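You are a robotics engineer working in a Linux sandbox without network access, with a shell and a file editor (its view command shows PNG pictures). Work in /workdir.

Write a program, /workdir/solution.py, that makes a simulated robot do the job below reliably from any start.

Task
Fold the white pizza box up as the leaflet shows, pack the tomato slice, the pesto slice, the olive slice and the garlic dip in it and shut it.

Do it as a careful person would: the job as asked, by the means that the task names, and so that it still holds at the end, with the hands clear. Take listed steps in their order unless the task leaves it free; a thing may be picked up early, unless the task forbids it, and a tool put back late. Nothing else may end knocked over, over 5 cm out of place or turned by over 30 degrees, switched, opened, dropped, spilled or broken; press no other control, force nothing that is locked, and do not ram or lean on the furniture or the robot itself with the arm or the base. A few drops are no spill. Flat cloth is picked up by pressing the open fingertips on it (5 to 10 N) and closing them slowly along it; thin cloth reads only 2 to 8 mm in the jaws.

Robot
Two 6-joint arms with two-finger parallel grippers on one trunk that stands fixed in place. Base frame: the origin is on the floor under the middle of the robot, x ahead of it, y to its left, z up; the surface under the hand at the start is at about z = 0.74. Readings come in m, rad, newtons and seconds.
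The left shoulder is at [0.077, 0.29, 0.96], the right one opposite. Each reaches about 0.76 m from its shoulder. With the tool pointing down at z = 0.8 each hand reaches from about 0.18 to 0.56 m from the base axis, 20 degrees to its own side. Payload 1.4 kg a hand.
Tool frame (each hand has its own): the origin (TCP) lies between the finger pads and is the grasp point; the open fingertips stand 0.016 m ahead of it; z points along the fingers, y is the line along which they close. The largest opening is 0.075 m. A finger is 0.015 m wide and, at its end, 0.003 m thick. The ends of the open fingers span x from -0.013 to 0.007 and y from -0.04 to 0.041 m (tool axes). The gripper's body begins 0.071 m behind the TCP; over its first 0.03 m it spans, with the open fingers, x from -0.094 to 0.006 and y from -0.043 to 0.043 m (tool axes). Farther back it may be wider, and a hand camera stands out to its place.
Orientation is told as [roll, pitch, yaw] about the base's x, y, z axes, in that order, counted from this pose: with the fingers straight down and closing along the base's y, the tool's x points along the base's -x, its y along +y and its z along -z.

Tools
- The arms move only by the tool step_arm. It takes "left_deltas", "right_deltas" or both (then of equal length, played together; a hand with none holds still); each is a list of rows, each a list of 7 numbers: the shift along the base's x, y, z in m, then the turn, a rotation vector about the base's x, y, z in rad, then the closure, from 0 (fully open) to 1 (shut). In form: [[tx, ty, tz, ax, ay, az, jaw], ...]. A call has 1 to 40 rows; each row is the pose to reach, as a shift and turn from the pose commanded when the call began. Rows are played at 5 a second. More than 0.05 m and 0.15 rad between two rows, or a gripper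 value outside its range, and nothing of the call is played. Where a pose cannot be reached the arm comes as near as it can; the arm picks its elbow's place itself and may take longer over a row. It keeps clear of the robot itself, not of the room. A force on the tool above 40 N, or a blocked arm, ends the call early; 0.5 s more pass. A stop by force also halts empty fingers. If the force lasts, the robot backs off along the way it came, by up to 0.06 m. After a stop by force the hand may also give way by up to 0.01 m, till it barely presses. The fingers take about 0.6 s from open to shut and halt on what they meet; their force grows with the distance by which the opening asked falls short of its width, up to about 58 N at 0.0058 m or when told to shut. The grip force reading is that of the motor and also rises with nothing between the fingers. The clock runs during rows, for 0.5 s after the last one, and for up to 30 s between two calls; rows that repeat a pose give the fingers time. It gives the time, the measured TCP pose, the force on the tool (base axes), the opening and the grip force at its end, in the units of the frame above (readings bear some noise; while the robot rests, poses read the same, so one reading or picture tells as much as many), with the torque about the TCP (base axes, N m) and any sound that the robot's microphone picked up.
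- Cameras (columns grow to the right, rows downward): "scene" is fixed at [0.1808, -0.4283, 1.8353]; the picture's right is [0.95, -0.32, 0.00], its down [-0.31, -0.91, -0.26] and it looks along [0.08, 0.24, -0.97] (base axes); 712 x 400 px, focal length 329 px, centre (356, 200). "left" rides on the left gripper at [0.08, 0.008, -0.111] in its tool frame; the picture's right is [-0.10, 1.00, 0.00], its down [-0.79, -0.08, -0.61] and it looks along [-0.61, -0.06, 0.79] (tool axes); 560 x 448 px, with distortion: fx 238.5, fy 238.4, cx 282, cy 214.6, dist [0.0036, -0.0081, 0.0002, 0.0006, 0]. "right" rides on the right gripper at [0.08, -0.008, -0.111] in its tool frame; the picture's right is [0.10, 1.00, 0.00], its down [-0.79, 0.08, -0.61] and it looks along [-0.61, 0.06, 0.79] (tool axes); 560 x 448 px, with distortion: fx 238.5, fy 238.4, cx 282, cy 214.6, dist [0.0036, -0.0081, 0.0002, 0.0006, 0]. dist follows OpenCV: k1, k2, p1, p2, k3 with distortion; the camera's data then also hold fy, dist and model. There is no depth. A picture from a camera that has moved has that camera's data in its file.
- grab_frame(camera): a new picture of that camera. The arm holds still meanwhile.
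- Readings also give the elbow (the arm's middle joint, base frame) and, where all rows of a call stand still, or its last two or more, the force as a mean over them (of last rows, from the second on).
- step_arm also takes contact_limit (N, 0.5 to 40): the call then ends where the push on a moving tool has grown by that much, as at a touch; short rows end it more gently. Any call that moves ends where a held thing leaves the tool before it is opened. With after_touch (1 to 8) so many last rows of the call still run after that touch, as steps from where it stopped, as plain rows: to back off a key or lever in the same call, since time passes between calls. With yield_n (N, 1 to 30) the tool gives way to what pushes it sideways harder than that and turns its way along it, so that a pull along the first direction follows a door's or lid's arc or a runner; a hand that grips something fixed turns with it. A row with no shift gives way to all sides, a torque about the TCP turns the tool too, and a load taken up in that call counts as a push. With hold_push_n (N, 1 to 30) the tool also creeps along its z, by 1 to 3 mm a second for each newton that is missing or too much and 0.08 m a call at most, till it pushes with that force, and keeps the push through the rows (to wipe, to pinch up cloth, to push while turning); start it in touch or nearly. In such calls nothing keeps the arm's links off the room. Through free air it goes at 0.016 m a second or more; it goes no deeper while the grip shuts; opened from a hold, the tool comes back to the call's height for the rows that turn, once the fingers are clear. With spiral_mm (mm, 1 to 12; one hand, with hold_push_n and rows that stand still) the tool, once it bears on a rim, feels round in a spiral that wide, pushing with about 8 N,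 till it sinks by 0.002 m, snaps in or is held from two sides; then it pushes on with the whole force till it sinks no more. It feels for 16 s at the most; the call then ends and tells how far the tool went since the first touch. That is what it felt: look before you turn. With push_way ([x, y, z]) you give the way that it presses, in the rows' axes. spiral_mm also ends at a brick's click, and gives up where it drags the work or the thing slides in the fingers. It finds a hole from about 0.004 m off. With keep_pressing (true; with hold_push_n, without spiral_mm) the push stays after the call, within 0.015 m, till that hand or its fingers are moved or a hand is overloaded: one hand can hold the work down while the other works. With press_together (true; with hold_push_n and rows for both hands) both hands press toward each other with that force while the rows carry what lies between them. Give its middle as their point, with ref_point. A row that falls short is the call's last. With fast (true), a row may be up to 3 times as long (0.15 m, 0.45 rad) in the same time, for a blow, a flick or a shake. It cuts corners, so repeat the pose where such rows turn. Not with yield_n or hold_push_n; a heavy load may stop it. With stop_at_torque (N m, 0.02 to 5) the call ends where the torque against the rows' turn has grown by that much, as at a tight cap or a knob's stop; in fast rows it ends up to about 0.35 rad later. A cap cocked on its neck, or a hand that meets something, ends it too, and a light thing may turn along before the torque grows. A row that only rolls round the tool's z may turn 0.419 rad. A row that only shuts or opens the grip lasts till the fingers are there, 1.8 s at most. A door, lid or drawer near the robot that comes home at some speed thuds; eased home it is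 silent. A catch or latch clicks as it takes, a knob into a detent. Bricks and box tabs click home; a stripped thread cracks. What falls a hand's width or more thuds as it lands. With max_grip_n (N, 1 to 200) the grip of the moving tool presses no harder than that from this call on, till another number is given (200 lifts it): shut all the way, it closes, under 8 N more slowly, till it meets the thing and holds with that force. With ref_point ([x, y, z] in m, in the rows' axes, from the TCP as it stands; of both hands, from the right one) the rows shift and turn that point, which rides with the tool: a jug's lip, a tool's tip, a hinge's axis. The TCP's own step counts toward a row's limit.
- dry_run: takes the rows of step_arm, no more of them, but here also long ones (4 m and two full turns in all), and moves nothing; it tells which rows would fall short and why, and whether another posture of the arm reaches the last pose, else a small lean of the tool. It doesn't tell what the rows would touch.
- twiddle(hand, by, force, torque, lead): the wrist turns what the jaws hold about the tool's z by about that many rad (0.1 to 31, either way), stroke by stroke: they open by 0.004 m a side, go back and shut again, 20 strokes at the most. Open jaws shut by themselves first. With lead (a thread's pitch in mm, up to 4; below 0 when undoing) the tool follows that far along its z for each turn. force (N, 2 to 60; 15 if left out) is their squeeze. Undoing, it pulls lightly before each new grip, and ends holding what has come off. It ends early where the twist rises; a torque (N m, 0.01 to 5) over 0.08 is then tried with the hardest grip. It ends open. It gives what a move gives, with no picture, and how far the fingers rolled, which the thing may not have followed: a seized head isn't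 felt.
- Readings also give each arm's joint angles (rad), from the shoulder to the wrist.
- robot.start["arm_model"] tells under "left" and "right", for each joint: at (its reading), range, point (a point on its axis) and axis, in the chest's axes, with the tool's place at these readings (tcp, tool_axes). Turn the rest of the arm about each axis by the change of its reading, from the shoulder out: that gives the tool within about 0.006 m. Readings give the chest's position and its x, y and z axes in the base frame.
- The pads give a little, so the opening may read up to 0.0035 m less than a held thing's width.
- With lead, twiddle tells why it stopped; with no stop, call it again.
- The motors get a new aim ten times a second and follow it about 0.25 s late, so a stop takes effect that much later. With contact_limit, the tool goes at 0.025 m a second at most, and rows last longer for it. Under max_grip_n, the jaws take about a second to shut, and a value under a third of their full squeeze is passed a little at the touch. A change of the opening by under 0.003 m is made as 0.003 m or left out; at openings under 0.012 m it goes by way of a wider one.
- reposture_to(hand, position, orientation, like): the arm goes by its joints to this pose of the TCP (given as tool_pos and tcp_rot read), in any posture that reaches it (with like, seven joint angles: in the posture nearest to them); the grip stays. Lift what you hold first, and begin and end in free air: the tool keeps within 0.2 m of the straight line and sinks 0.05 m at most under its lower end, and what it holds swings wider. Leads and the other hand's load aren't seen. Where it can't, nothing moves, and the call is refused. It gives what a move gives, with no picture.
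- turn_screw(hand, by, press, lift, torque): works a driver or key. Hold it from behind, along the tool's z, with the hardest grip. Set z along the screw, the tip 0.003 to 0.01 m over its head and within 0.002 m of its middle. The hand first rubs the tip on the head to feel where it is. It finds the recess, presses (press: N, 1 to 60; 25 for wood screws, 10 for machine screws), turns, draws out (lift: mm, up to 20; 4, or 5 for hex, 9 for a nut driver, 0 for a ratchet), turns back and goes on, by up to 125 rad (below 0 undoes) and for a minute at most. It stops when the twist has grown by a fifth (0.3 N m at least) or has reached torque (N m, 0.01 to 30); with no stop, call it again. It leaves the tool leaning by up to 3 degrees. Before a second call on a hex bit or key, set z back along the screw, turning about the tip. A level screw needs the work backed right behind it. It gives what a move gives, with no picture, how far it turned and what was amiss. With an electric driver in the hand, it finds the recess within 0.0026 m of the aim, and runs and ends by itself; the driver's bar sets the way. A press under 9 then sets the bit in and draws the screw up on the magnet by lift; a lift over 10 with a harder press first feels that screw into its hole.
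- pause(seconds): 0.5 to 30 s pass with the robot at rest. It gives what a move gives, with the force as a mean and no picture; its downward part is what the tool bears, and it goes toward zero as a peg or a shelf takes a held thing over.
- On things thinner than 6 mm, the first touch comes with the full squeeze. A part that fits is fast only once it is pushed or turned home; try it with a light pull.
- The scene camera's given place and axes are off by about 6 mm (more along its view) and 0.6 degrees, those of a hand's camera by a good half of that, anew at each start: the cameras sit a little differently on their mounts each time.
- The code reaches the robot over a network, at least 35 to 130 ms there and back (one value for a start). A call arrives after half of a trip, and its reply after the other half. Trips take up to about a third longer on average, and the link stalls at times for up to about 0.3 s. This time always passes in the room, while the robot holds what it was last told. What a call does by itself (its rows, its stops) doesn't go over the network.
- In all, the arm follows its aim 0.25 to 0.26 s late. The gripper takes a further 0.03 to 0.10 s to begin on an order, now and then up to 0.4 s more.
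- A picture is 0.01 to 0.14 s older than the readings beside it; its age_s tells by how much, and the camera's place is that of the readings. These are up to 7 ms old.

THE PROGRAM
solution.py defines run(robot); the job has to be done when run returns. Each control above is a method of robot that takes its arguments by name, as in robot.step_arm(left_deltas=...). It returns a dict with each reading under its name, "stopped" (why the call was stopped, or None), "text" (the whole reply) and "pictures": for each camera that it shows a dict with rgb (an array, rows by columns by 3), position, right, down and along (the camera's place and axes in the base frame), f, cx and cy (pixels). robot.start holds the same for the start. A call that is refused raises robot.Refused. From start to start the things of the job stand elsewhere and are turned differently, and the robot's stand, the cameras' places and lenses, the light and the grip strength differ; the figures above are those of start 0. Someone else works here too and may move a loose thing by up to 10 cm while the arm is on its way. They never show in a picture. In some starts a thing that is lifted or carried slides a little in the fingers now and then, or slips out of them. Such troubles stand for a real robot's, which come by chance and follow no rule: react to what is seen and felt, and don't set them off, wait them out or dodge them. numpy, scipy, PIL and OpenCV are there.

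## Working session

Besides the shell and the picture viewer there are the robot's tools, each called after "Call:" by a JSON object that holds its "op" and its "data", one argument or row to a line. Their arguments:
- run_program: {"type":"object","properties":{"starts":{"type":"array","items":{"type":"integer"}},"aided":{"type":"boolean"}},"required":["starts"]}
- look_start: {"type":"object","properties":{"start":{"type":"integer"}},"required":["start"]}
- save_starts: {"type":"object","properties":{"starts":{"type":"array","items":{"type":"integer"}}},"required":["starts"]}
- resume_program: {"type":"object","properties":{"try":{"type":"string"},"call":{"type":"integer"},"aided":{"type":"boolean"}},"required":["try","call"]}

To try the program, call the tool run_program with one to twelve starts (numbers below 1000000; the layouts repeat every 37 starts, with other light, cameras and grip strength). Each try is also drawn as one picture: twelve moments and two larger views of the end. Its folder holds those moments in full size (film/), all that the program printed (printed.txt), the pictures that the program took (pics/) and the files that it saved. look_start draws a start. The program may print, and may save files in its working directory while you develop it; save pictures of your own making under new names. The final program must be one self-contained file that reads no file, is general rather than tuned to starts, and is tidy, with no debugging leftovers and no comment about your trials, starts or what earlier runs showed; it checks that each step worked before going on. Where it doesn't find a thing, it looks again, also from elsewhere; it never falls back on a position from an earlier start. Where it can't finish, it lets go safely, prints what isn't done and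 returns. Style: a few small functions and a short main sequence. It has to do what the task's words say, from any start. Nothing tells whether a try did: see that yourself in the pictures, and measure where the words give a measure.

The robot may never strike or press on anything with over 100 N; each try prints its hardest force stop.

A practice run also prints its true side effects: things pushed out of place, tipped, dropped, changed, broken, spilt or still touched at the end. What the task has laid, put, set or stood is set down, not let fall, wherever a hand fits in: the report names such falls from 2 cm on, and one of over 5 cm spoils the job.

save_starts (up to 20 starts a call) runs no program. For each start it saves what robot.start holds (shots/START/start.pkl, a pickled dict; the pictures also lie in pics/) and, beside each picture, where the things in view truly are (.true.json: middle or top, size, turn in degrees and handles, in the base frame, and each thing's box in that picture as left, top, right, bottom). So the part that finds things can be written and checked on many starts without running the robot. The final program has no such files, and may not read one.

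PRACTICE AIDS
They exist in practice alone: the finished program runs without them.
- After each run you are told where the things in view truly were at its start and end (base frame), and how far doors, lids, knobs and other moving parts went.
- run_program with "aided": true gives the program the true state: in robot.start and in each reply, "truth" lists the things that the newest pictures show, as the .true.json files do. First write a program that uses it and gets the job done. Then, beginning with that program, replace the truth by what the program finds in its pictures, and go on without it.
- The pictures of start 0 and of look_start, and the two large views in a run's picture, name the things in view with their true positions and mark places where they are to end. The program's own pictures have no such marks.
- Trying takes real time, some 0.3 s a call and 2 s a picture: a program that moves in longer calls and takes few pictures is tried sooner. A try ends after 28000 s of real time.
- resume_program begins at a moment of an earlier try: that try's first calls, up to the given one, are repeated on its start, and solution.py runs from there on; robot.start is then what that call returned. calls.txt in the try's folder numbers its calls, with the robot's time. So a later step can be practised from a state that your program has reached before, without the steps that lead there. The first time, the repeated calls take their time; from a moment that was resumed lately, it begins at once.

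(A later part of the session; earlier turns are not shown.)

```bash
cd /workdir; grep -v '^=====' runs/087_start89/printed.txt | tail -n 40 | cut -c1-700; ls runs/087_start89 | head -50; tail -n 40 runs/087_start89/calls.txt | cut -c1-250
```

```text
flap 47 (0, -1, 0) lev -1.6 gap 62/69 top 128 is 133 -> 80 | 79 g75/0 F0,1,0 box401,-94,1 
== creaseflap call 360 t 916
far wing 0 (0, 1, 0) lev -0.2 gap 66/68 top 46 is 46 -> 19 | 19 g75/0 F-1,1,1 box400,-94,1 
far wing 19 (0, -1, 0) lev -0.3 gap 68/68 top 81 is 74 -> 34 | 34 g75/0 F-3,-1,0 box396,-92,-1 
far wing 34 (0, -1, 0) lev -0.4 gap 68/68 top 121 is 122 -> 70 | 70 g75/0 F-2,-1,-1 box394,-92,-1 
far wing 70 (0, -1, 0) lev -0.2 gap 54/58 top 145 is 146 -> 87 | 87 g75/0 F-1,0,0 box389,-92,-1 
== creasefarwin call 413 t 1047
near wing 0 (0, 1, 0) lev 0.9 gap 65/68 top 45 is 3 {see 426 r 231/399 [-10.1   4.2   0.7] wall top 78+10} -> 3 | 3 g75/0 F1,-1,0 box393,-92,-1 
near wing 3 (0, 1, 0) lev 1.0 gap 68/68 top 51 is 48 {see 439 r 234/398 [-11.1   5.1   0.6] wall top 78+10} -> 21 | 20 g75/0 F3,-1,-1 box398,-92,-1 
near wing 21 (0, 1, 0) lev -0.1 gap 67/68 [! 445  14 (right hand): LEFT] top 84 is 35 {see 451 r 272/480 [-11.6   6.9   0.6] wall top 78+10} -> 34 | 35 g75/0 F-1,0,0 box408,-89,1 
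near wing 34 (0, 1, 0) lev -0.7 gap 68/68 top 145 is 152 -> 89 | 90 g75/0 F1,0,1 box409,-89,1 
== creasenearwi call 464 t 1160
{see 466 r 58/90 [-9.9  5.1  0.6] wall top 78+10} {see 473 r 201/383 [-10.9   5.4   1.6] wall top 78+10} shifted [388.1 -90.6   2.6] | g75/0 F1,0,-1 box399,-96,1 
{see 476 l 105/163 [-11.2   5.5   1.6] wall top 78+10} hold 1.5 [ 0.4 -2.6  0.6] {see 482 r 57/86 [-11.3   5.6   1.6] wall top 78+10} up [ 2.8 -5.6 -3.3] | nan 51 32 g2/50 F2,-2,0 box398,-97,1 
{see 493 r 275/607 [-10.8   9.6   1. ] back wall 15+12 lid 19-16} -> 27 3 | 15 19 72 g73/0 F-2,1,0 box398,-97,1 
== raise_lid call 493 t 1236
gar 0.23 moved [0.5 1. ] err [-17.5   3. ] gar 0.20 moved [0.3 0.5] err [-17.2   3.4] (30, 0, 0) gap 50.2/10.4
{see 503 l 52/106 [-11.    9.3   1. ] wall top 78+10 back wall 15+12} down 50.2/5.7 {see 510 l 89/175 [-11.2   8.1   1. ] wall top 78+10}   in box 0.32 pull [-4.2 -3.4] true [  3 -67  14  44   0]
{see 515 l 95/177 [-11.2   7.8   1. ] wall top 78+10}   in box 0.33 pull [-3.3 -1.6] true [  1 -69  14  44   0]
== packgarlic call 515 t 1296
tom 0.25 moved [0.5 3.1] err [-17.6   4.8] tom 0.27 moved [-0.6  0.1] err [-18.2   4.9] (-15, 0, 0) gap 43.6/2.6
down 43.6/3.4 tom 0.29 moved [ 2.5 -4.3] err [-16.5   2.7] tom 0.31 moved [-0.8 -2.3] err [-17.4   0.4] (30, 0, 0) gap 47.2/3.2
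{see 535 l 26/52 [-11.2   7.7   1. ] wall top 78+10 back wall 15+11} down 46.9/1.0 {see 541 l 98/131 [-11.1   7.5   1. ] wall top 78+10 lid 19-14}   in box 0.25 pull [-1.8 -5.3] true [ 55 -22  12  -1   0]
== packtomato call 541 t 1348
pes 0.29 moved [-0.8  3.3] err [-16.8   8.3] pes 0.29 moved [-0.3 -0.4] err [-17.1   7.8] (30, 0, 0) gap 43.6/3.4
{see 551 l 38/62 [-11.1   7.5   1. ] wall top 78+10 back wall 15+10} down 43.6/2.9 {see 557 l 94/184 [-10.8   7.    1. ] wall top 78+10 lid 19-13}   in box 0.28 pull [-5.9 -3.5] true [-50 -23  12   0   0]
{see 563 l 90/181 [-10.6   6.8   1. ] wall top 78+10 lid 19-13}   in box 0.28 pull [-1.9 -1. ] true [-54 -26  12   0   0]
== packpesto  call 563 t 1397
oli 0.27 moved [ 1.2 -3.6] err [-15.8   9.4] oli 0.26 moved [-0.3 -3.1] err [-16.2   6.3] (30, -24, 0) gap 43.6/2.5
{see 572 l 74/163 [-10.6   6.7   1. ] wall top 78+11} down 43.6/2.8 {see 578 l 88/145 [-10.6   6.6   1. ] wall top 78+11 lid 19-13}   in box 0.23 pull [-3.5 -4.5] true [ 2 26 12  0  0]
== packolive  call 578 t 1430
== pack_all call 578 t 1430
{see 581 l 115/214 [-10.6   6.6   1. ] wall top 78+11 lid 19-12} hold 5.2 [ 0.1 -1.2  1.8] [! 586  28 (right hand): the force on the tool passed its limit at 47 N ]    seek right 56/313 -> 78/365 [ 4.5 19.   0.2]
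{see 595 r 56/313 [-15.6 -49.4   2. ] wall top 78+11 back wall 24+23 lid 26+21}    seek right 120/369 -> 90/279 [ 17.1 -52.7  -0.7]
{see 600 r 120/369 [-12.1 -47.    1.8] wall top 78+11 back wall 24+96 lid 26+28} -> 119 54 | 24 26 71 86 89 g75/0 F0,0,1 box403,-41,0 
MISHAP the lid does not stay shut | g75/0 F0,0,1 box403,-41,0 
   seek left 66/386 -> 56/258 [ -1.5 105.4  -0.8]
{see 607 l 66/386 [-12.1 -47.    1.8] wall top 78+11}    seek left 29/245 -> 78/215 [-0.  51.4 -0.4]
{see 611 l 29/245 [-12.1 -47.    1.8] wall top 78+11}    seek left 82/349 -> 94/339 [-0.2 20.7 -0.8]
{see 615 l 82/349 [-12.1 -47.    1.8] wall top 78+11} Not finished: the box is not to be seen
calls.txt
ck_clear_table.pkl
ck_creasefarsid.pkl
ck_creasefarwin.pkl
ck_creaseflap.pkl
ck_creasenearsi.pkl
ck_creasenearwi.pkl
ck_creasewallto.pkl
ck_fold_back_ears.pkl
ck_fold_front_earfar.pkl
ck_fold_front_earnear.pkl
ck_pack_all.pkl
ck_packgarlic.pkl
ck_packolive .pkl
ck_packpesto .pkl
ck_packtomato.pkl
ck_raise_lid.pkl
ck_roll_front.pkl
film
film.png
fit_004.pkl
fit_007.pkl
fit_009.pkl
fit_011.pkl
fit_013.pkl
fit_015.pkl
fit_018.pkl
fit_020.pkl
fit_022.pkl
fit_024.pkl
fit_026.pkl
fit_073.pkl
fit_085.pkl
fit_087.pkl
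fit_098.pkl
fit_100.pkl
fit_111.pkl
fit_114.pkl
fit_127.pkl
fit_130.pkl
fit_141.pkl
fit_143.pkl
fit_154.pkl
fit_156.pkl
fit_166.pkl
fit_168.pkl
fit_179.pkl
fit_181.pkl
fit_192.pkl
fit_194.pkl
577 1429.5 s step_arm
578 1429.5 s grab_frame
579 1435.9 s step_arm
580 1441.1 s step_arm
581 1441.2 s grab_frame
582 1442.5 s step_arm
583 1444.7 s step_arm
584 1446.1 s step_arm
585 1451.2 s step_arm
586 1457.8 s step_arm
587 1464.8 s step_arm
588 1466.2 s step_arm
589 1471.7 s step_arm
590 1472.7 s step_arm
591 1476.2 s step_arm
592 1476.3 s grab_frame
593 1482.4 s step_arm
594 1483.4 s step_arm
595 1483.5 s grab_frame
596 1498.5 s step_arm
597 1498.5 s grab_frame
598 1499.6 s step_arm
599 1500.6 s step_arm
600 1500.7 s grab_frame
601 1511.8 s step_arm
602 1517.7 s step_arm
603 1518.7 s step_arm
604 1518.8 s grab_frame
605 1523.0 s step_arm
606 1524.0 s step_arm
607 1524.0 s grab_frame
608 1534.5 s step_arm
609 1534.6 s grab_frame
610 1539.5 s step_arm
611 1539.6 s grab_frame
612 1548.9 s step_arm
613 1549.0 s grab_frame
614 1550.1 s step_arm
615 1550.2 s grab_frame
616 1560.1 s step_arm
```

```bash
cd /workdir; cat src/a_arm.py src/b_box.py src/e_job.py
```

```text
"""Folds the pizza box, packs the three slices and the dip, and shuts the lid.

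Lengths are in mm, angles in degrees unless named otherwise, forces in N.
The box frame has its origin under the middle of the floor panel, Y toward the
front wall and X to the side that is farther from the robot.
"""
from collections import namedtuple
from contextlib import suppress

import cv2
import numpy as np
from scipy.ndimage import map_coordinates
from scipy.spatial.distance import cdist
from scipy.spatial.transform import Rotation

X, Y, Z = np.eye(3)
TABLE = 740.0
HANDS = ("left", "right")
DOWN = np.diag([-1.0, 1.0, -1.0])


class Failed(Exception):
    """A step cannot be finished."""


def spin(vector):
    """Rotation matrix of a rotation vector in rad."""
    return cv2.Rodrigues(np.asarray(vector, float))[0]


def turn(axis, degrees):
    return spin(np.multiply(axis, np.radians(degrees)))


def between(start, end):
    """Rotation vector in rad that takes one orientation to another."""
    return Rotation.from_matrix(end @ start.T).as_rotvec()


def sin(degrees):
    return np.sin(np.radians(degrees))


def cos(degrees):
    return np.cos(np.radians(degrees))


def unit(vector):
    return vector / (np.linalg.norm(vector, axis=-1, keepdims=True) + 1e-12)


# ---------------------------------------------------------------- the arms

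SHOULDER = {"left": np.array([60.0, 300, 960]), "right": np.array([60.0, -300, 960])}
UPPER, FORE, WRIST, ELBOW_BEND = 264.0, 252.2, 74.0, 0.2403
WRIST_TO_TCP = np.array([44.0, 0, 166.3])
JOINT_LIMIT = np.array([2.5, 2.059, 3.054, 1.536, 1.536, 2.059])
STIFFNESS = np.array([360, 360, 360, 14, 14, 10]) * 1e3      # of the joints, N mm per rad
FLEX = np.array([0, 0.5, 1.2, 9, 9, 0]) * 1e-6               # bending the motors do not read, rad per N mm
TIP, OPEN, FULL_GRIP = 15.5, 75.0, 200
PLATE_FRONT, PLATE_BOTTOM = 180, 815                         # the room that the robot keeps round its own plate

# A place for the hand: tool point `at` is at `point` and pushes on what it touches with `push`.
Aim = namedtuple("Aim", "point rot gap at push", defaults=(OPEN, (0, 0, TIP), (0, 0, 0)))


def joints(hand, pos, rot):
    """Joint angles in rad for a TCP pose, and how far (rad) they keep from their limits."""
    wrist = pos - rot @ WRIST_TO_TCP - SHOULDER[hand]
    azimuth = np.arctan2(wrist[1], wrist[0])
    local = spin(-azimuth * Z) @ rot
    pitch = np.arctan2(local[0, 2], local[2, 2]) % (2 * np.pi)
    side = np.arcsin(np.clip(local[1, 2], -1, 1))
    rest = (spin(pitch * Y) @ spin(-side * X)).T @ local
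    out = np.hypot(*wrist[:2]) - 20 - WRIST * np.sin(pitch)
    up = wrist[2] - WRIST * np.cos(pitch)
    span = np.hypot(out, up)
    elbow = np.arccos(np.clip((span ** 2 - UPPER ** 2 - FORE ** 2) / (2 * UPPER * FORE), -1, 1))
    lift = np.arctan2(out, up) - np.arctan2(FORE * np.sin(elbow), UPPER + FORE * np.cos(elbow))
    q = np.array([azimuth, lift, elbow + ELBOW_BEND, pitch - lift - elbow - ELBOW_BEND, side,
                  np.arctan2(rest[1, 0], rest[0, 0])])
    return q, min((UPPER + FORE - span) / 100, *(JOINT_LIMIT - abs(q)))


def links(hand, q):
    """TCP pose, and a point on each joint's axis and its direction."""
    base = spin(q[0] * Z)
    shoulder = SHOULDER[hand] + base @ (20 * X)
    elbow = shoulder + base @ spin(q[1] * Y) @ (UPPER * Z)
    knuckle = elbow + base @ spin((q[1] + q[2] - ELBOW_BEND) * Y) @ (FORE * Z)
    pitched = base @ spin(q[1:4].sum() * Y)
    wrist = knuckle + pitched @ (WRIST * Z)
    rot = pitched @ spin(-q[4] * X) @ spin(q[5] * Z)
    points = np.array([SHOULDER[hand], shoulder, elbow, knuckle, wrist, wrist])
    axes = np.array([Z, base @ Y, base @ Y, base @ Y, -pitched @ X, rot @ Z])
    return wrist + rot @ WRIST_TO_TCP, rot, points, axes


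def torques(hand, q, point=(0, 0, 0), force=(0, 0, 0)):
    """Joint torques in N mm from the arm's weight, and from a force on the tool."""
    _, rot, points, axes = links(hand, q)

    def moments(place, load):
        return np.sum(np.cross(place - points, load) * axes, axis=1)

    masses = ((2, 1.5, points[1:3].mean(0)), (3, 1.5, points[2:4].mean(0)), (4, 0.4, points[4]),
              (5, 0.8, points[4] + rot @ (10, 0, 80)))
    weight = sum(moments(place, -9.8 * mass * Z) * (np.arange(6) < upto) for upto, mass, place in masses)
    return weight, moments(point, force)


def true_pose(hand, q, fault):
    """Where the TCP is when the motors read q; fault holds joint offsets, base tilt and a shift."""
    pos, rot, _, _ = links(hand, q + fault[:6] + FLEX * torques(hand, q)[0])
    tilt = spin(fault[6:9])
    return SHOULDER[hand] + tilt @ (pos - SHOULDER[hand]) + fault[9:12], tilt @ rot


def hand_points(gap):
    """Points on the gripper and its camera, in the tool frame."""
    points = [(x, y, z) for x in np.linspace(-94, 6, 5) for y in (-45, 0, 45) for z in (-71, -101)]
    points += [(x, y, z) for x in (-73, -44, -15, 30) for y in (-25, 25) for z in (-130, -180)]
    points += [(x, y, z) for x in (65, 100) for y in (-22, 22) for z in (-105, -135)]
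    for z, back, thick in ((0, -20, 7), (-22, -40, 13), (-39, -60, 19), (-54, -94, 24)):
        points += [(x, s * (gap / 2 + thick), z) for x in (back, back / 2, 6) for s in (1, -1)]
    return np.array(points, float)


def hand_at(aim):
    return aim.point + (hand_points(aim.gap) - aim.at) @ aim.rot.T


def arm_balls(hand, q, gap):
    """Centres and radii of balls that fill the arm and mark the hand."""
    pos, rot, points, _ = links(hand, q)
    spine = np.vstack([points[1:5], pos + rot @ (-44, 0, -110)])
    centres = np.vstack([np.linspace(a, b, count) for a, b, count in zip(spine, spine[1:], (8, 8, 3, 3))])
    fingers = pos + np.vstack([hand_points(gap), (0, 0, TIP)]) @ rot.T
    return np.vstack([centres, fingers]), np.r_[np.full(len(centres), 40), np.full(len(fingers), 5)]


def read_pose(reply, hand):
    return (np.multiply(reply[hand + "_tool_pos"], 1000),
            Rotation.from_euler("xyz", reply[hand + "_tcp_rot"]).as_matrix() @ DOWN)


class Arm:
    """Moves one hand to true places, allowing for its faults and for the give of its joints."""

    def __init__(self, robot, hand, fault):
        self.robot, self.hand, self.fault = robot, hand, fault
        self.reply = robot.start
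        self.ordered = read_pose(robot.start, hand)
        self.ordered_gap, self.grip, self.clicks = OPEN, FULL_GRIP, 0
        self.trim = np.zeros(3)      # what a close look showed the tool to be off by, here

    @property
    def gap(self):
        return self.reply[self.hand + "_finger_gap"] * 1000

    @property
    def force(self):
        return np.array(self.reply[self.hand + "_force"])

    @property
    def squeeze(self):
        return self.reply[self.hand + "_grip_force"]

    def keep_gap(self, ease):
        """From now on the fingers stay where they are, or a step wider: told to shut they would creep into a soft thing."""
        self.ordered_gap = self.gap + 3.1 if ease else self.gap - self.squeeze / 10

    def where(self, at=(0, 0, TIP)):
        """True place of a tool point, and the tool's orientation."""
        pos, rot = true_pose(self.hand, joints(self.hand, *read_pose(self.reply, self.hand))[0], self.fault)
        return pos + self.trim + rot @ at, rot

    def order_for(self, aim):
        """Joint angles to order for an aim, their margin to the arm's limits, and the angles that will be read."""
        tilt = spin(-self.fault[6:9])
        pos = aim.point - aim.rot @ aim.at - self.fault[9:12] - self.trim
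        q, margin = joints(self.hand, SHOULDER[self.hand] + tilt @ (pos - SHOULDER[self.hand]), tilt @ aim.rot)
        weight, load = torques(self.hand, q, aim.point, aim.push)
        read = q - self.fault[:6] - FLEX * (weight - load)
        order = read + load / STIFFNESS
        return order, min(margin, *(JOINT_LIMIT - abs(order)), order[2] - ELBOW_BEND - 0.1), read

    def miss(self, aim):
        """How far the tool point lies from its aim."""
        (pos, rot), (due, due_rot, _, _) = read_pose(self.reply, self.hand), links(self.hand, self.order_for(aim)[2])
        return pos - due + (rot - due_rot) @ aim.at

    def margin(self, aims):
        """How well the aims keep from the joints' limits (rad) and from the robot's plate (100 mm)."""
        points = np.vstack([hand_at(aim) for aim in aims])
        return min(np.maximum(points[:, 0] - PLATE_FRONT, PLATE_BOTTOM - points[:, 2]).min() / 100,
                   *(self.order_for(aim)[1] for aim in aims))

    def poses_to(self, start, q, speed):
        """Poses from start to the joint angles q: straight, or by the joints where the turn is large or the line out of reach."""
        end, q0 = links(self.hand, q)[:2], joints(self.hand, *start)[0]
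        shift, swing = end[0] - start[0], between(start[1], end[1])
        count = int(max(np.linalg.norm(shift) * 5 / speed, np.linalg.norm(swing) / min(0.14, speed / 700))) + 1
        line = [(start[0] + shift * (i + 1) / count, spin(swing * (i + 1) / count) @ start[1]) for i in range(count)]
        if abs(q - q0)[[0, 4, 5]].max() < 0.6 and all(joints(self.hand, *pose)[1] > 0.01 for pose in line[:-1]):
            return line
        count = int(max(count - 1, abs(q - q0).sum() / 0.145, np.linalg.norm(shift) / 30)) + 1
        return [links(self.hand, q0 + (q - q0) * (i + 1) / count)[:2] for i in range(count)]

    def move(self, aims, speed=220, wait=0.0, grip=None):
        """Goes through the aims at speed mm/s and rests wait seconds; False if it was stopped.

        A limit on the grip's force lasts till the fingers have been opened.
        """
        self.grip = grip or (self.grip if self.ordered_gap < 55 else FULL_GRIP)
        steps = [(self.ordered, self.ordered_gap)]
        for aim in aims:
            q, margin, _ = self.order_for(aim)
            if margin < 0:
                raise Failed(f"the {self.hand} arm does not reach {np.round(aim.point)}")
            poses = self.poses_to(steps[-1][0], q, speed)
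            steps += zip(poses, np.linspace(steps[-1][1], aim.gap, len(poses) + 1)[1:])
        steps = steps[1:] + steps[-1:] * round(wait * 5)
        return all(self.play(steps[i:i + 40]) for i in range(0, len(steps), 40))

    def play(self, steps):
        start = self.ordered
        rows = [np.r_[(pos - start[0]) / 1000, between(start[1], rot), np.clip(1 - gap / OPEN, 0, 1)].tolist()
                for (pos, rot), gap in steps]
        try:
            self.reply = self.robot.step_arm(**{self.hand + "_deltas": rows}, max_grip_n=self.grip)
        except self.robot.Refused as refusal:
            raise Failed(f"a move was refused: {refusal}") from refusal
        self.ordered, self.ordered_gap = steps[-1]
        self.clicks += str(self.reply.get("heard")).count("click")
        short = "out of reach" in self.reply["text"]
        if short or self.reply["stopped"]:
            self.ordered = read_pose(self.reply, self.hand)
        if short:
            raise Failed(f"the {self.hand} arm falls short of its aim")
        return not self.reply["stopped"]


# ---------------------------------------------------------------- the blank

CARD = 3.0
# A panel hangs on its parent by a crease through `hinge`; flat, it extends from there along `out`.
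Panel = namedtuple("Panel", "parent hinge out corners")


def whole(half):
    return half + [(-x, y) for x, y in half[::-1]]


def blank():
    panels = {
        "floor": Panel(None, (0, 0), (0, 1), whole([(91.5, 96.5), (91.5, -96.5)])),
        "front wall": Panel("floor", (0, 96.5), (0, 1), whole([(93, 149.5), (93, 96.5)])),
        "wall top": Panel("front wall", (0, 149.5), (0, 1), whole([(88.5, 156.5), (88.5, 149.5)])),
        "inner wall": Panel("wall top", (0, 156.5), (0, 1), whole([(85, 207), (88, 156.5)])),
        "back wall": Panel("floor", (0, -96.5), (0, -1), whole([(91.5, -96.5), (91.5, -149.5)])),
        "lid": Panel("back wall", (0, -149.5), (0, -1), whole([(87, -149.5), (87, -333)])),
        "flap": Panel("lid", (0, -333), (0, -1), whole([(82, -333), (70, -378)])),
    }
    ear = [(94.5, 93), (94.5, 152), (131, 152), (143, 134), (143, 93)]
    wing = [(87, -155), (95, -157), (104, -163), (113, -173), (122, -185), (132, -204), (132, -309), (87, -326)]
    for name, s in (("far", 1), ("near", -1)):
        side = name + " side"
        panels[side] = Panel("floor", (91.5 * s, 0), (s, 0), [(x * s, y) for x, y in
                                                              ((91.5, 93), (145, 93), (145, -93), (91.5, -93))])
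        panels[name + " wing"] = Panel("lid", (87 * s, -250), (s, 0), [(x * s, y) for x, y in wing])
        for end, e in (("front", 1), ("back", -1)):
            panels[f"{name} {end} ear"] = Panel(side, (118 * s, 93 * e), (0, e), [(x * s, y * e) for x, y in ear])
    return {name: p._replace(corners=np.float32(p.corners)) for name, p in panels.items()}


PANELS = blank()
NAMES = list(PANELS)


def panel_edges():
    """Points round each panel: its number, the panel creased to it there (or -1), flat place and outward direction."""
    found = []
    slots = [np.float32([(s - 18.3, 87.3), (s + 18.3, 87.3), (s + 18.3, 91.7), (s - 18.3, 91.7)]) for s in (-50.4, 50.4)]
    shapes = [(i, p.corners, 1) for i, p in enumerate(PANELS.values())] + [(0, slot, -1) for slot in slots]
    for number, corners, sense in shapes:
        for a, b in zip(corners, np.roll(corners, -1, 0)):
            out = unit(b - a)[::-1] * (1, -1) * sense * np.sign(cv2.contourArea(corners, True))
            count = max(1, int(np.linalg.norm(b - a) / 6))
            for point in a + np.outer((np.arange(count) + 0.5) / count, b - a):
                partner = max(i if i != number and cv2.pointPolygonTest(p.corners, tuple(point + 0.5 * out), False) >= 0
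                              else -1 for i, p in enumerate(PANELS.values()))
                beyond = 1.0 if partner >= 0 else 2.5 * (point[1] > 206.9 and 34 < abs(point[0]) < 66)
                found.append((number, partner, *(point + beyond * out), 0, *out, 0))
    found = np.array(found)
    return found[:, 0].astype(int), found[:, 1].astype(int), found[:, 2:5], found[:, 5:]


EDGE_PANEL, EDGE_PARTNER, EDGE_POINT, EDGE_OUT = panel_edges()


def lineage(name):
    return [] if name is None else [name] + lineage(PANELS[name].parent)


CARRIES = np.array([[other in lineage(name) for other in NAMES] for name in NAMES])


def panel_frames(place, angles):
    """Origin and axes of each panel's flat coordinates, for the box at (x, y, yaw) with these crease angles."""
    frames = {None: (np.array([place[0], place[1], TABLE + CARD / 2]), turn(Z, place[2]))}
    for (name, panel), angle in zip(PANELS.items(), angles):
        origin, axes = frames[panel.parent]
        hinge, fold = np.r_[panel.hinge, 0], turn(np.cross([*panel.out, 0], Z), angle)
        frames[name] = origin + axes @ (hinge - fold @ hinge), axes @ fold
    return np.array([frames[n][0] for n in NAMES]), np.array([frames[n][1] for n in NAMES])


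def hidden(points, eye, origins, axes):
    """Which points lie behind a panel, seen from the eye."""
    covered = np.zeros(len(points), bool)
    for panel, origin, frame in zip(PANELS.values(), origins, axes):
        far, near = (points - origin) @ frame, (eye - origin) @ frame
        cross = far + (near - far) * (far[:, 2] / (far[:, 2] - near[2] + 1e-9))[:, None]
        sides = np.roll(panel.corners, -1, 0) - panel.corners
        arms = cross[:, None, :2] - panel.corners
        wind = sides[:, 0] * arms[..., 1] - sides[:, 1] * arms[..., 0]
        covered |= (far[:, 2] * near[2] < 0) & ((wind > 0).all(1) | (wind < 0).all(1))
    return covered


def distance_to(points, panel, origin, frame):
    """Distances of points from a panel's middle plane, within its outline."""
    local = (points - origin) @ frame
    outward = unit(np.roll(panel.corners, -1, 0) - panel.corners)[:, ::-1] * (1, -1)
    outward = outward * np.sign(cv2.contourArea(panel.corners, True))
    beyond = np.sum((local[:, None, :2] - panel.corners) * outward, -1).max(1)
    return np.hypot(np.maximum(beyond, 0), local[:, 2])


# ---------------------------------------------------------------- working at the box

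REST = {"left": Aim(np.array([290.0, 330, 940]), DOWN), "right": Aim(np.array([290.0, -400, 940]), DOWN)}


def facing(heading, lean=(0, 0, 0)):
    """Tool orientation: the camera looks toward heading, the hand leans along the vector lean (degrees long)."""
    return spin(np.radians(np.cross(Z, lean))) @ turn(Z, heading) @ DOWN


def other(hand):
    return HANDS[hand == "left"]


def bearing(hand, target):
    return np.degrees(np.arctan2(*(target - SHOULDER[hand])[1::-1]))


class Job:
    """The robot's two arms, and what is known of the box and of the food."""

    def __init__(self, robot):
        self.robot, self.sight, self.foods, self.packed = robot, Sight(robot), {}, set()
        self.arms = {hand: Arm(robot, hand, self.sight.state[FAULT[hand]]) for hand in HANDS}
        reply = robot.pause(seconds=0.5)
        for hand, arm in self.arms.items():
            arm.reply, arm.ordered = reply, read_pose(reply, hand)
            picture = self.grab(hand)
            (eye, axes), (pos, rot) = told_pose(picture), arm.ordered
            self.sight.mount[hand] = rot.T @ (eye - pos), rot.T @ axes
            self.sight.lens[hand] = dict(picture, clear=self.sight.clear_view(hand, picture))

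    def grab(self, camera):
        return self.robot.grab_frame(camera=camera)["pictures"][camera]

    @property
    def place(self):
        return self.sight.state[PLACE].copy()

    @property
    def yaw(self):
        return self.sight.state[2]

    def way(self, x, y, z=0):
        """A direction of the box frame in the base frame."""
        return turn(Z, self.yaw) @ (x, y, z)

    def at(self, x, y, z=0):
        """A point of the box frame in the base frame."""
        return np.r_[self.sight.state[:2], TABLE] + self.way(x, y, z)

    def panel(self, name, angles={}):
        """Origin and axes of a panel's flat coordinates, were these creases at these angles."""
        origins, frames = panel_frames(self.place, [angles.get(other, self.sight.angle(other)) for other in NAMES])
        return origins[NAMES.index(name)], frames[NAMES.index(name)]

    def snap(self, hand, aim):
        self.travel(hand, aim)
        return self.grab(hand)

    def views(self, hand, target):
        """Aims in reach and in free air from which the hand's camera sees target."""
        aims = [view_of(target, bearing(hand, target) + swing, pitch, side, distance) for swing in (-90, -45, 0, 45, 90)
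                for pitch in (-15, 5, 25, 45) for side in (-30, 0, 30) for distance in (250, 310)]
        aims = [aim for aim in aims if self.arms[hand].margin([aim]) > 0.12 and self.room([aim]) > 45]
        if not aims:
            raise Failed(f"the {hand} hand gets no view of {np.round(target)}")
        return aims

    def look(self, hand, names=()):
        """Updates the belief from the two views with a free way there and back that tell most about the named creases."""
        origins, frames = panel_frames(self.sight.state[PLACE], self.sight.state[ANGLES])
        target = np.mean([origins[i] + frames[i] @ [*PANELS[NAMES[i]].corners.mean(0), 0]
                          for i in map(NAMES.index, names or ["floor"])], 0)
        aims = self.views(hand, target)
        told = np.array([self.sight.telling(self.sight.lens[hand], aim.point, aim.rot @ self.sight.mount[hand][1], names)
                         for aim in aims])
        for _ in range(3):
            known, pictures = 0, []
            for _ in range(2):
                ranks = np.argsort(np.sum(1 / (known + told + 2), 1))
                best = next((i for i in ranks if all(self.way_to(hand, aims[i], start)[1] for start in (None, REST[hand]))), ranks[0])
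                known = known + told[best]
                told[[np.linalg.norm(aim.point - aims[best].point) < 90 for aim in aims]] = 0
                pictures.append(self.snap(hand, aims[best]))
            if self.sight.fit(hand, pictures):
                return
        raise Failed("the box is not to be seen")

    def approach(self, hand, aim):
        """Travels to an aim close over the box, and sees there by how much the fingertips are off."""
        arm, picture, expected = self.arms[hand], self.snap(hand, aim), self.place
        if not self.sight.fit(hand, [picture], slack=4) or np.hypot(*(self.place - expected)[:2]) > 18:
            raise Failed("the box has been moved")
        slack, eye = self.sight.state[SLACK], self.sight.camera(hand, picture, self.sight.state)[0]
        arm.trim = slack[:3] + np.cross(slack[3:], arm.where()[0] - eye)

    def way_to(self, hand, aim, start=None):
        """The lowest way to an aim that is well clear of the box, else the clearest; and whether it leaves room."""
        arm = self.arms[hand]
        arm.trim = np.zeros(3)
        here = start or Aim(*arm.where(), arm.ordered_gap)
        tip = aim.point + aim.rot @ np.subtract(here.at, aim.at)
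        there = aim._replace(point=tip, at=here.at, push=here.push)

        def room(way):
            poses = [links(hand, arm.order_for(here)[0])[:2]]
            for stop in way:
                poses += arm.poses_to(poses[-1], arm.order_for(stop)[0], 180)
            poses = [true_pose(hand, joints(hand, *pose)[0], arm.fault) for pose in poses]
            return self.room([Aim(*pose, max(here.gap, aim.gap), (0, 0, 0)) for pose in poses])

        def raised(stop, height, ahead=0):
            return stop._replace(point=np.maximum(stop.point, (ahead, -np.inf, TABLE + height)))

        ways = [[there]] + [[raised(here, height), raised(there, height), there] for height in (100, 150, 220, 260, 300)]
        ways += [[raised(here, height), raised(here, height, ahead), raised(there, height, ahead), raised(there, height), there]
                 for height in (100, 150, 220) for ahead in (320, 370)]
        ways = [way for way in ways if arm.margin(way) > 0] or ways[:1]
        enough = min(25, self.room([here]) - 2, self.room([there]) - 2)
        way = next((way for way in ways if room(way) >= enough), None) or max(ways, key=room)
        return way, room(way) >= min(enough, 15)

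    def travel(self, hand, aim):
        """Brings the hand through free air to an aim."""
        arm, way = self.arms[hand], self.way_to(hand, aim)[0]
        arm.move(way, wait=0.2)
        if np.linalg.norm(arm.miss(way[-1])) > 3:
            arm.ordered = read_pose(arm.reply, hand)
            arm.move(way[-1:], wait=0.2)

    def room(self, aims, besides=()):
        """Least distance of the hand, beyond its fingertips, from the table and from the box's panels."""
        points = np.vstack([hand_at(aim) for aim in aims])
        frames = zip(PANELS.items(), *panel_frames(self.sight.state[PLACE], self.sight.state[ANGLES]))
        plate = np.maximum(points[:, 0] - PLATE_FRONT + 15, PLATE_BOTTOM - points[:, 2]).min()
        return min(points[:, 2].min() - TABLE, plate, *(distance_to(points, panel, origin, frame).min()
                                                        for (name, panel), origin, frame in frames if name not in besides))

    def apart(self, hand, aims, partner=None):
        """Least distance between an arm at these aims and the other arm, as it stands or at the aim partner."""
        second = self.arms[other(hand)]
        q = second.order_for(partner)[2] if partner else joints(second.hand, *read_pose(second.reply, second.hand))[0]
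        centres, radii = arm_balls(second.hand, q, partner.gap if partner else second.gap)
        balls = [arm_balls(hand, self.arms[hand].order_for(aim)[2], aim.gap) for aim in aims]
        return min((cdist(centres, points) - radii[:, None] - sizes).min() for points, sizes in balls)

    def rest(self, hand):
        if np.linalg.norm(self.arms[hand].where()[0] - REST[hand].point) > 15:
            self.travel(hand, REST[hand])

    def let_go(self, hand):
        """Opens a hand that is down at the work, and lifts it off."""
        arm = self.arms[hand]
        point, rot = arm.where()
        arm.ordered, gap = read_pose(arm.reply, hand), min(OPEN, arm.gap + 20)
        ways = [[Aim(point, rot, gap)] * 4 + [Aim(point + way, rot, gap)] for way in (70 * Z, -70 * rot[:, 2], 20 * Z, 0)]
        if point[2] < TABLE + 110:
            arm.move(max(ways, key=lambda way: min(arm.margin(way), 0)), speed=80)

    def withdraw(self):
        for step in (self.let_go, self.rest):
            for hand in HANDS:
                with suppress(Failed):
                    step(hand)


def reachable(job, hand, target, rots, path):
    """The first of the orientations, leant toward the shoulder as need be, that keeps path(rot) well in reach."""
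    inward = unit((SHOULDER[hand] - target) * (1, 1, 0))
    rots = [spin(np.radians(lean) * np.cross(Z, inward)) @ rot for lean in range(0, 41, 5) for rot in rots]
    return max(rots, key=lambda rot: min(job.arms[hand].margin(path(rot)), 0.12))


def view_of(target, heading, pitch, side, distance):
    """An aim from which a hand's camera sees target in the clear part of its picture."""
    rot = facing(heading, turn(Z, heading) @ (-pitch, side, 0))
    return Aim(target - distance * rot @ unit(np.array([-0.3, 0, 1])), rot, at=(80, 0, -111))


def calibrate(job):
    """Finds the blank, then learns the faults of each arm from several views of it."""
    picture = job.grab("scene")
    score, job.sight.state[PLACE] = find_blank(job.sight.prepare("scene", picture), *told_pose(picture))
    job.sight.fit("scene", [picture])
    job.rest("left")
    for hand, spots in (("right", ((0, 60), (0, -120))), ("left", ((0, 150), (0, 100)))):
        arm, seen = job.arms[hand], 0
        for i, (swing, pitch, side) in enumerate(((0, 10, 0), (75, 0, 20), (-75, 10, -20), (0, 40, 0), (75, 25, -20), (-75, 30, 20))):
            target = job.at(*spots[i % 2])
            ahead = bearing(hand, target)
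            for lean in range(0, 60, 10):
                aim = view_of(target, ahead + swing, pitch, 0, 270)
                tilt = turn(turn(Z, ahead) @ Y, -lean) @ turn(turn(Z, ahead) @ X, side)
                aim = aim._replace(point=target + tilt @ (aim.point - target), rot=tilt @ aim.rot)
                if arm.margin([aim]) > 0.15 and (aim.point + aim.rot @ (-80, 0, 127))[2] > TABLE + 60:
                    picture = job.snap(hand, aim)
                    job.sight.fit(hand, [picture])
                    if seen < 3:
                        job.sight.learn_mount(hand, picture)
                    seen += 1
                    break
        job.rest(hand)
```

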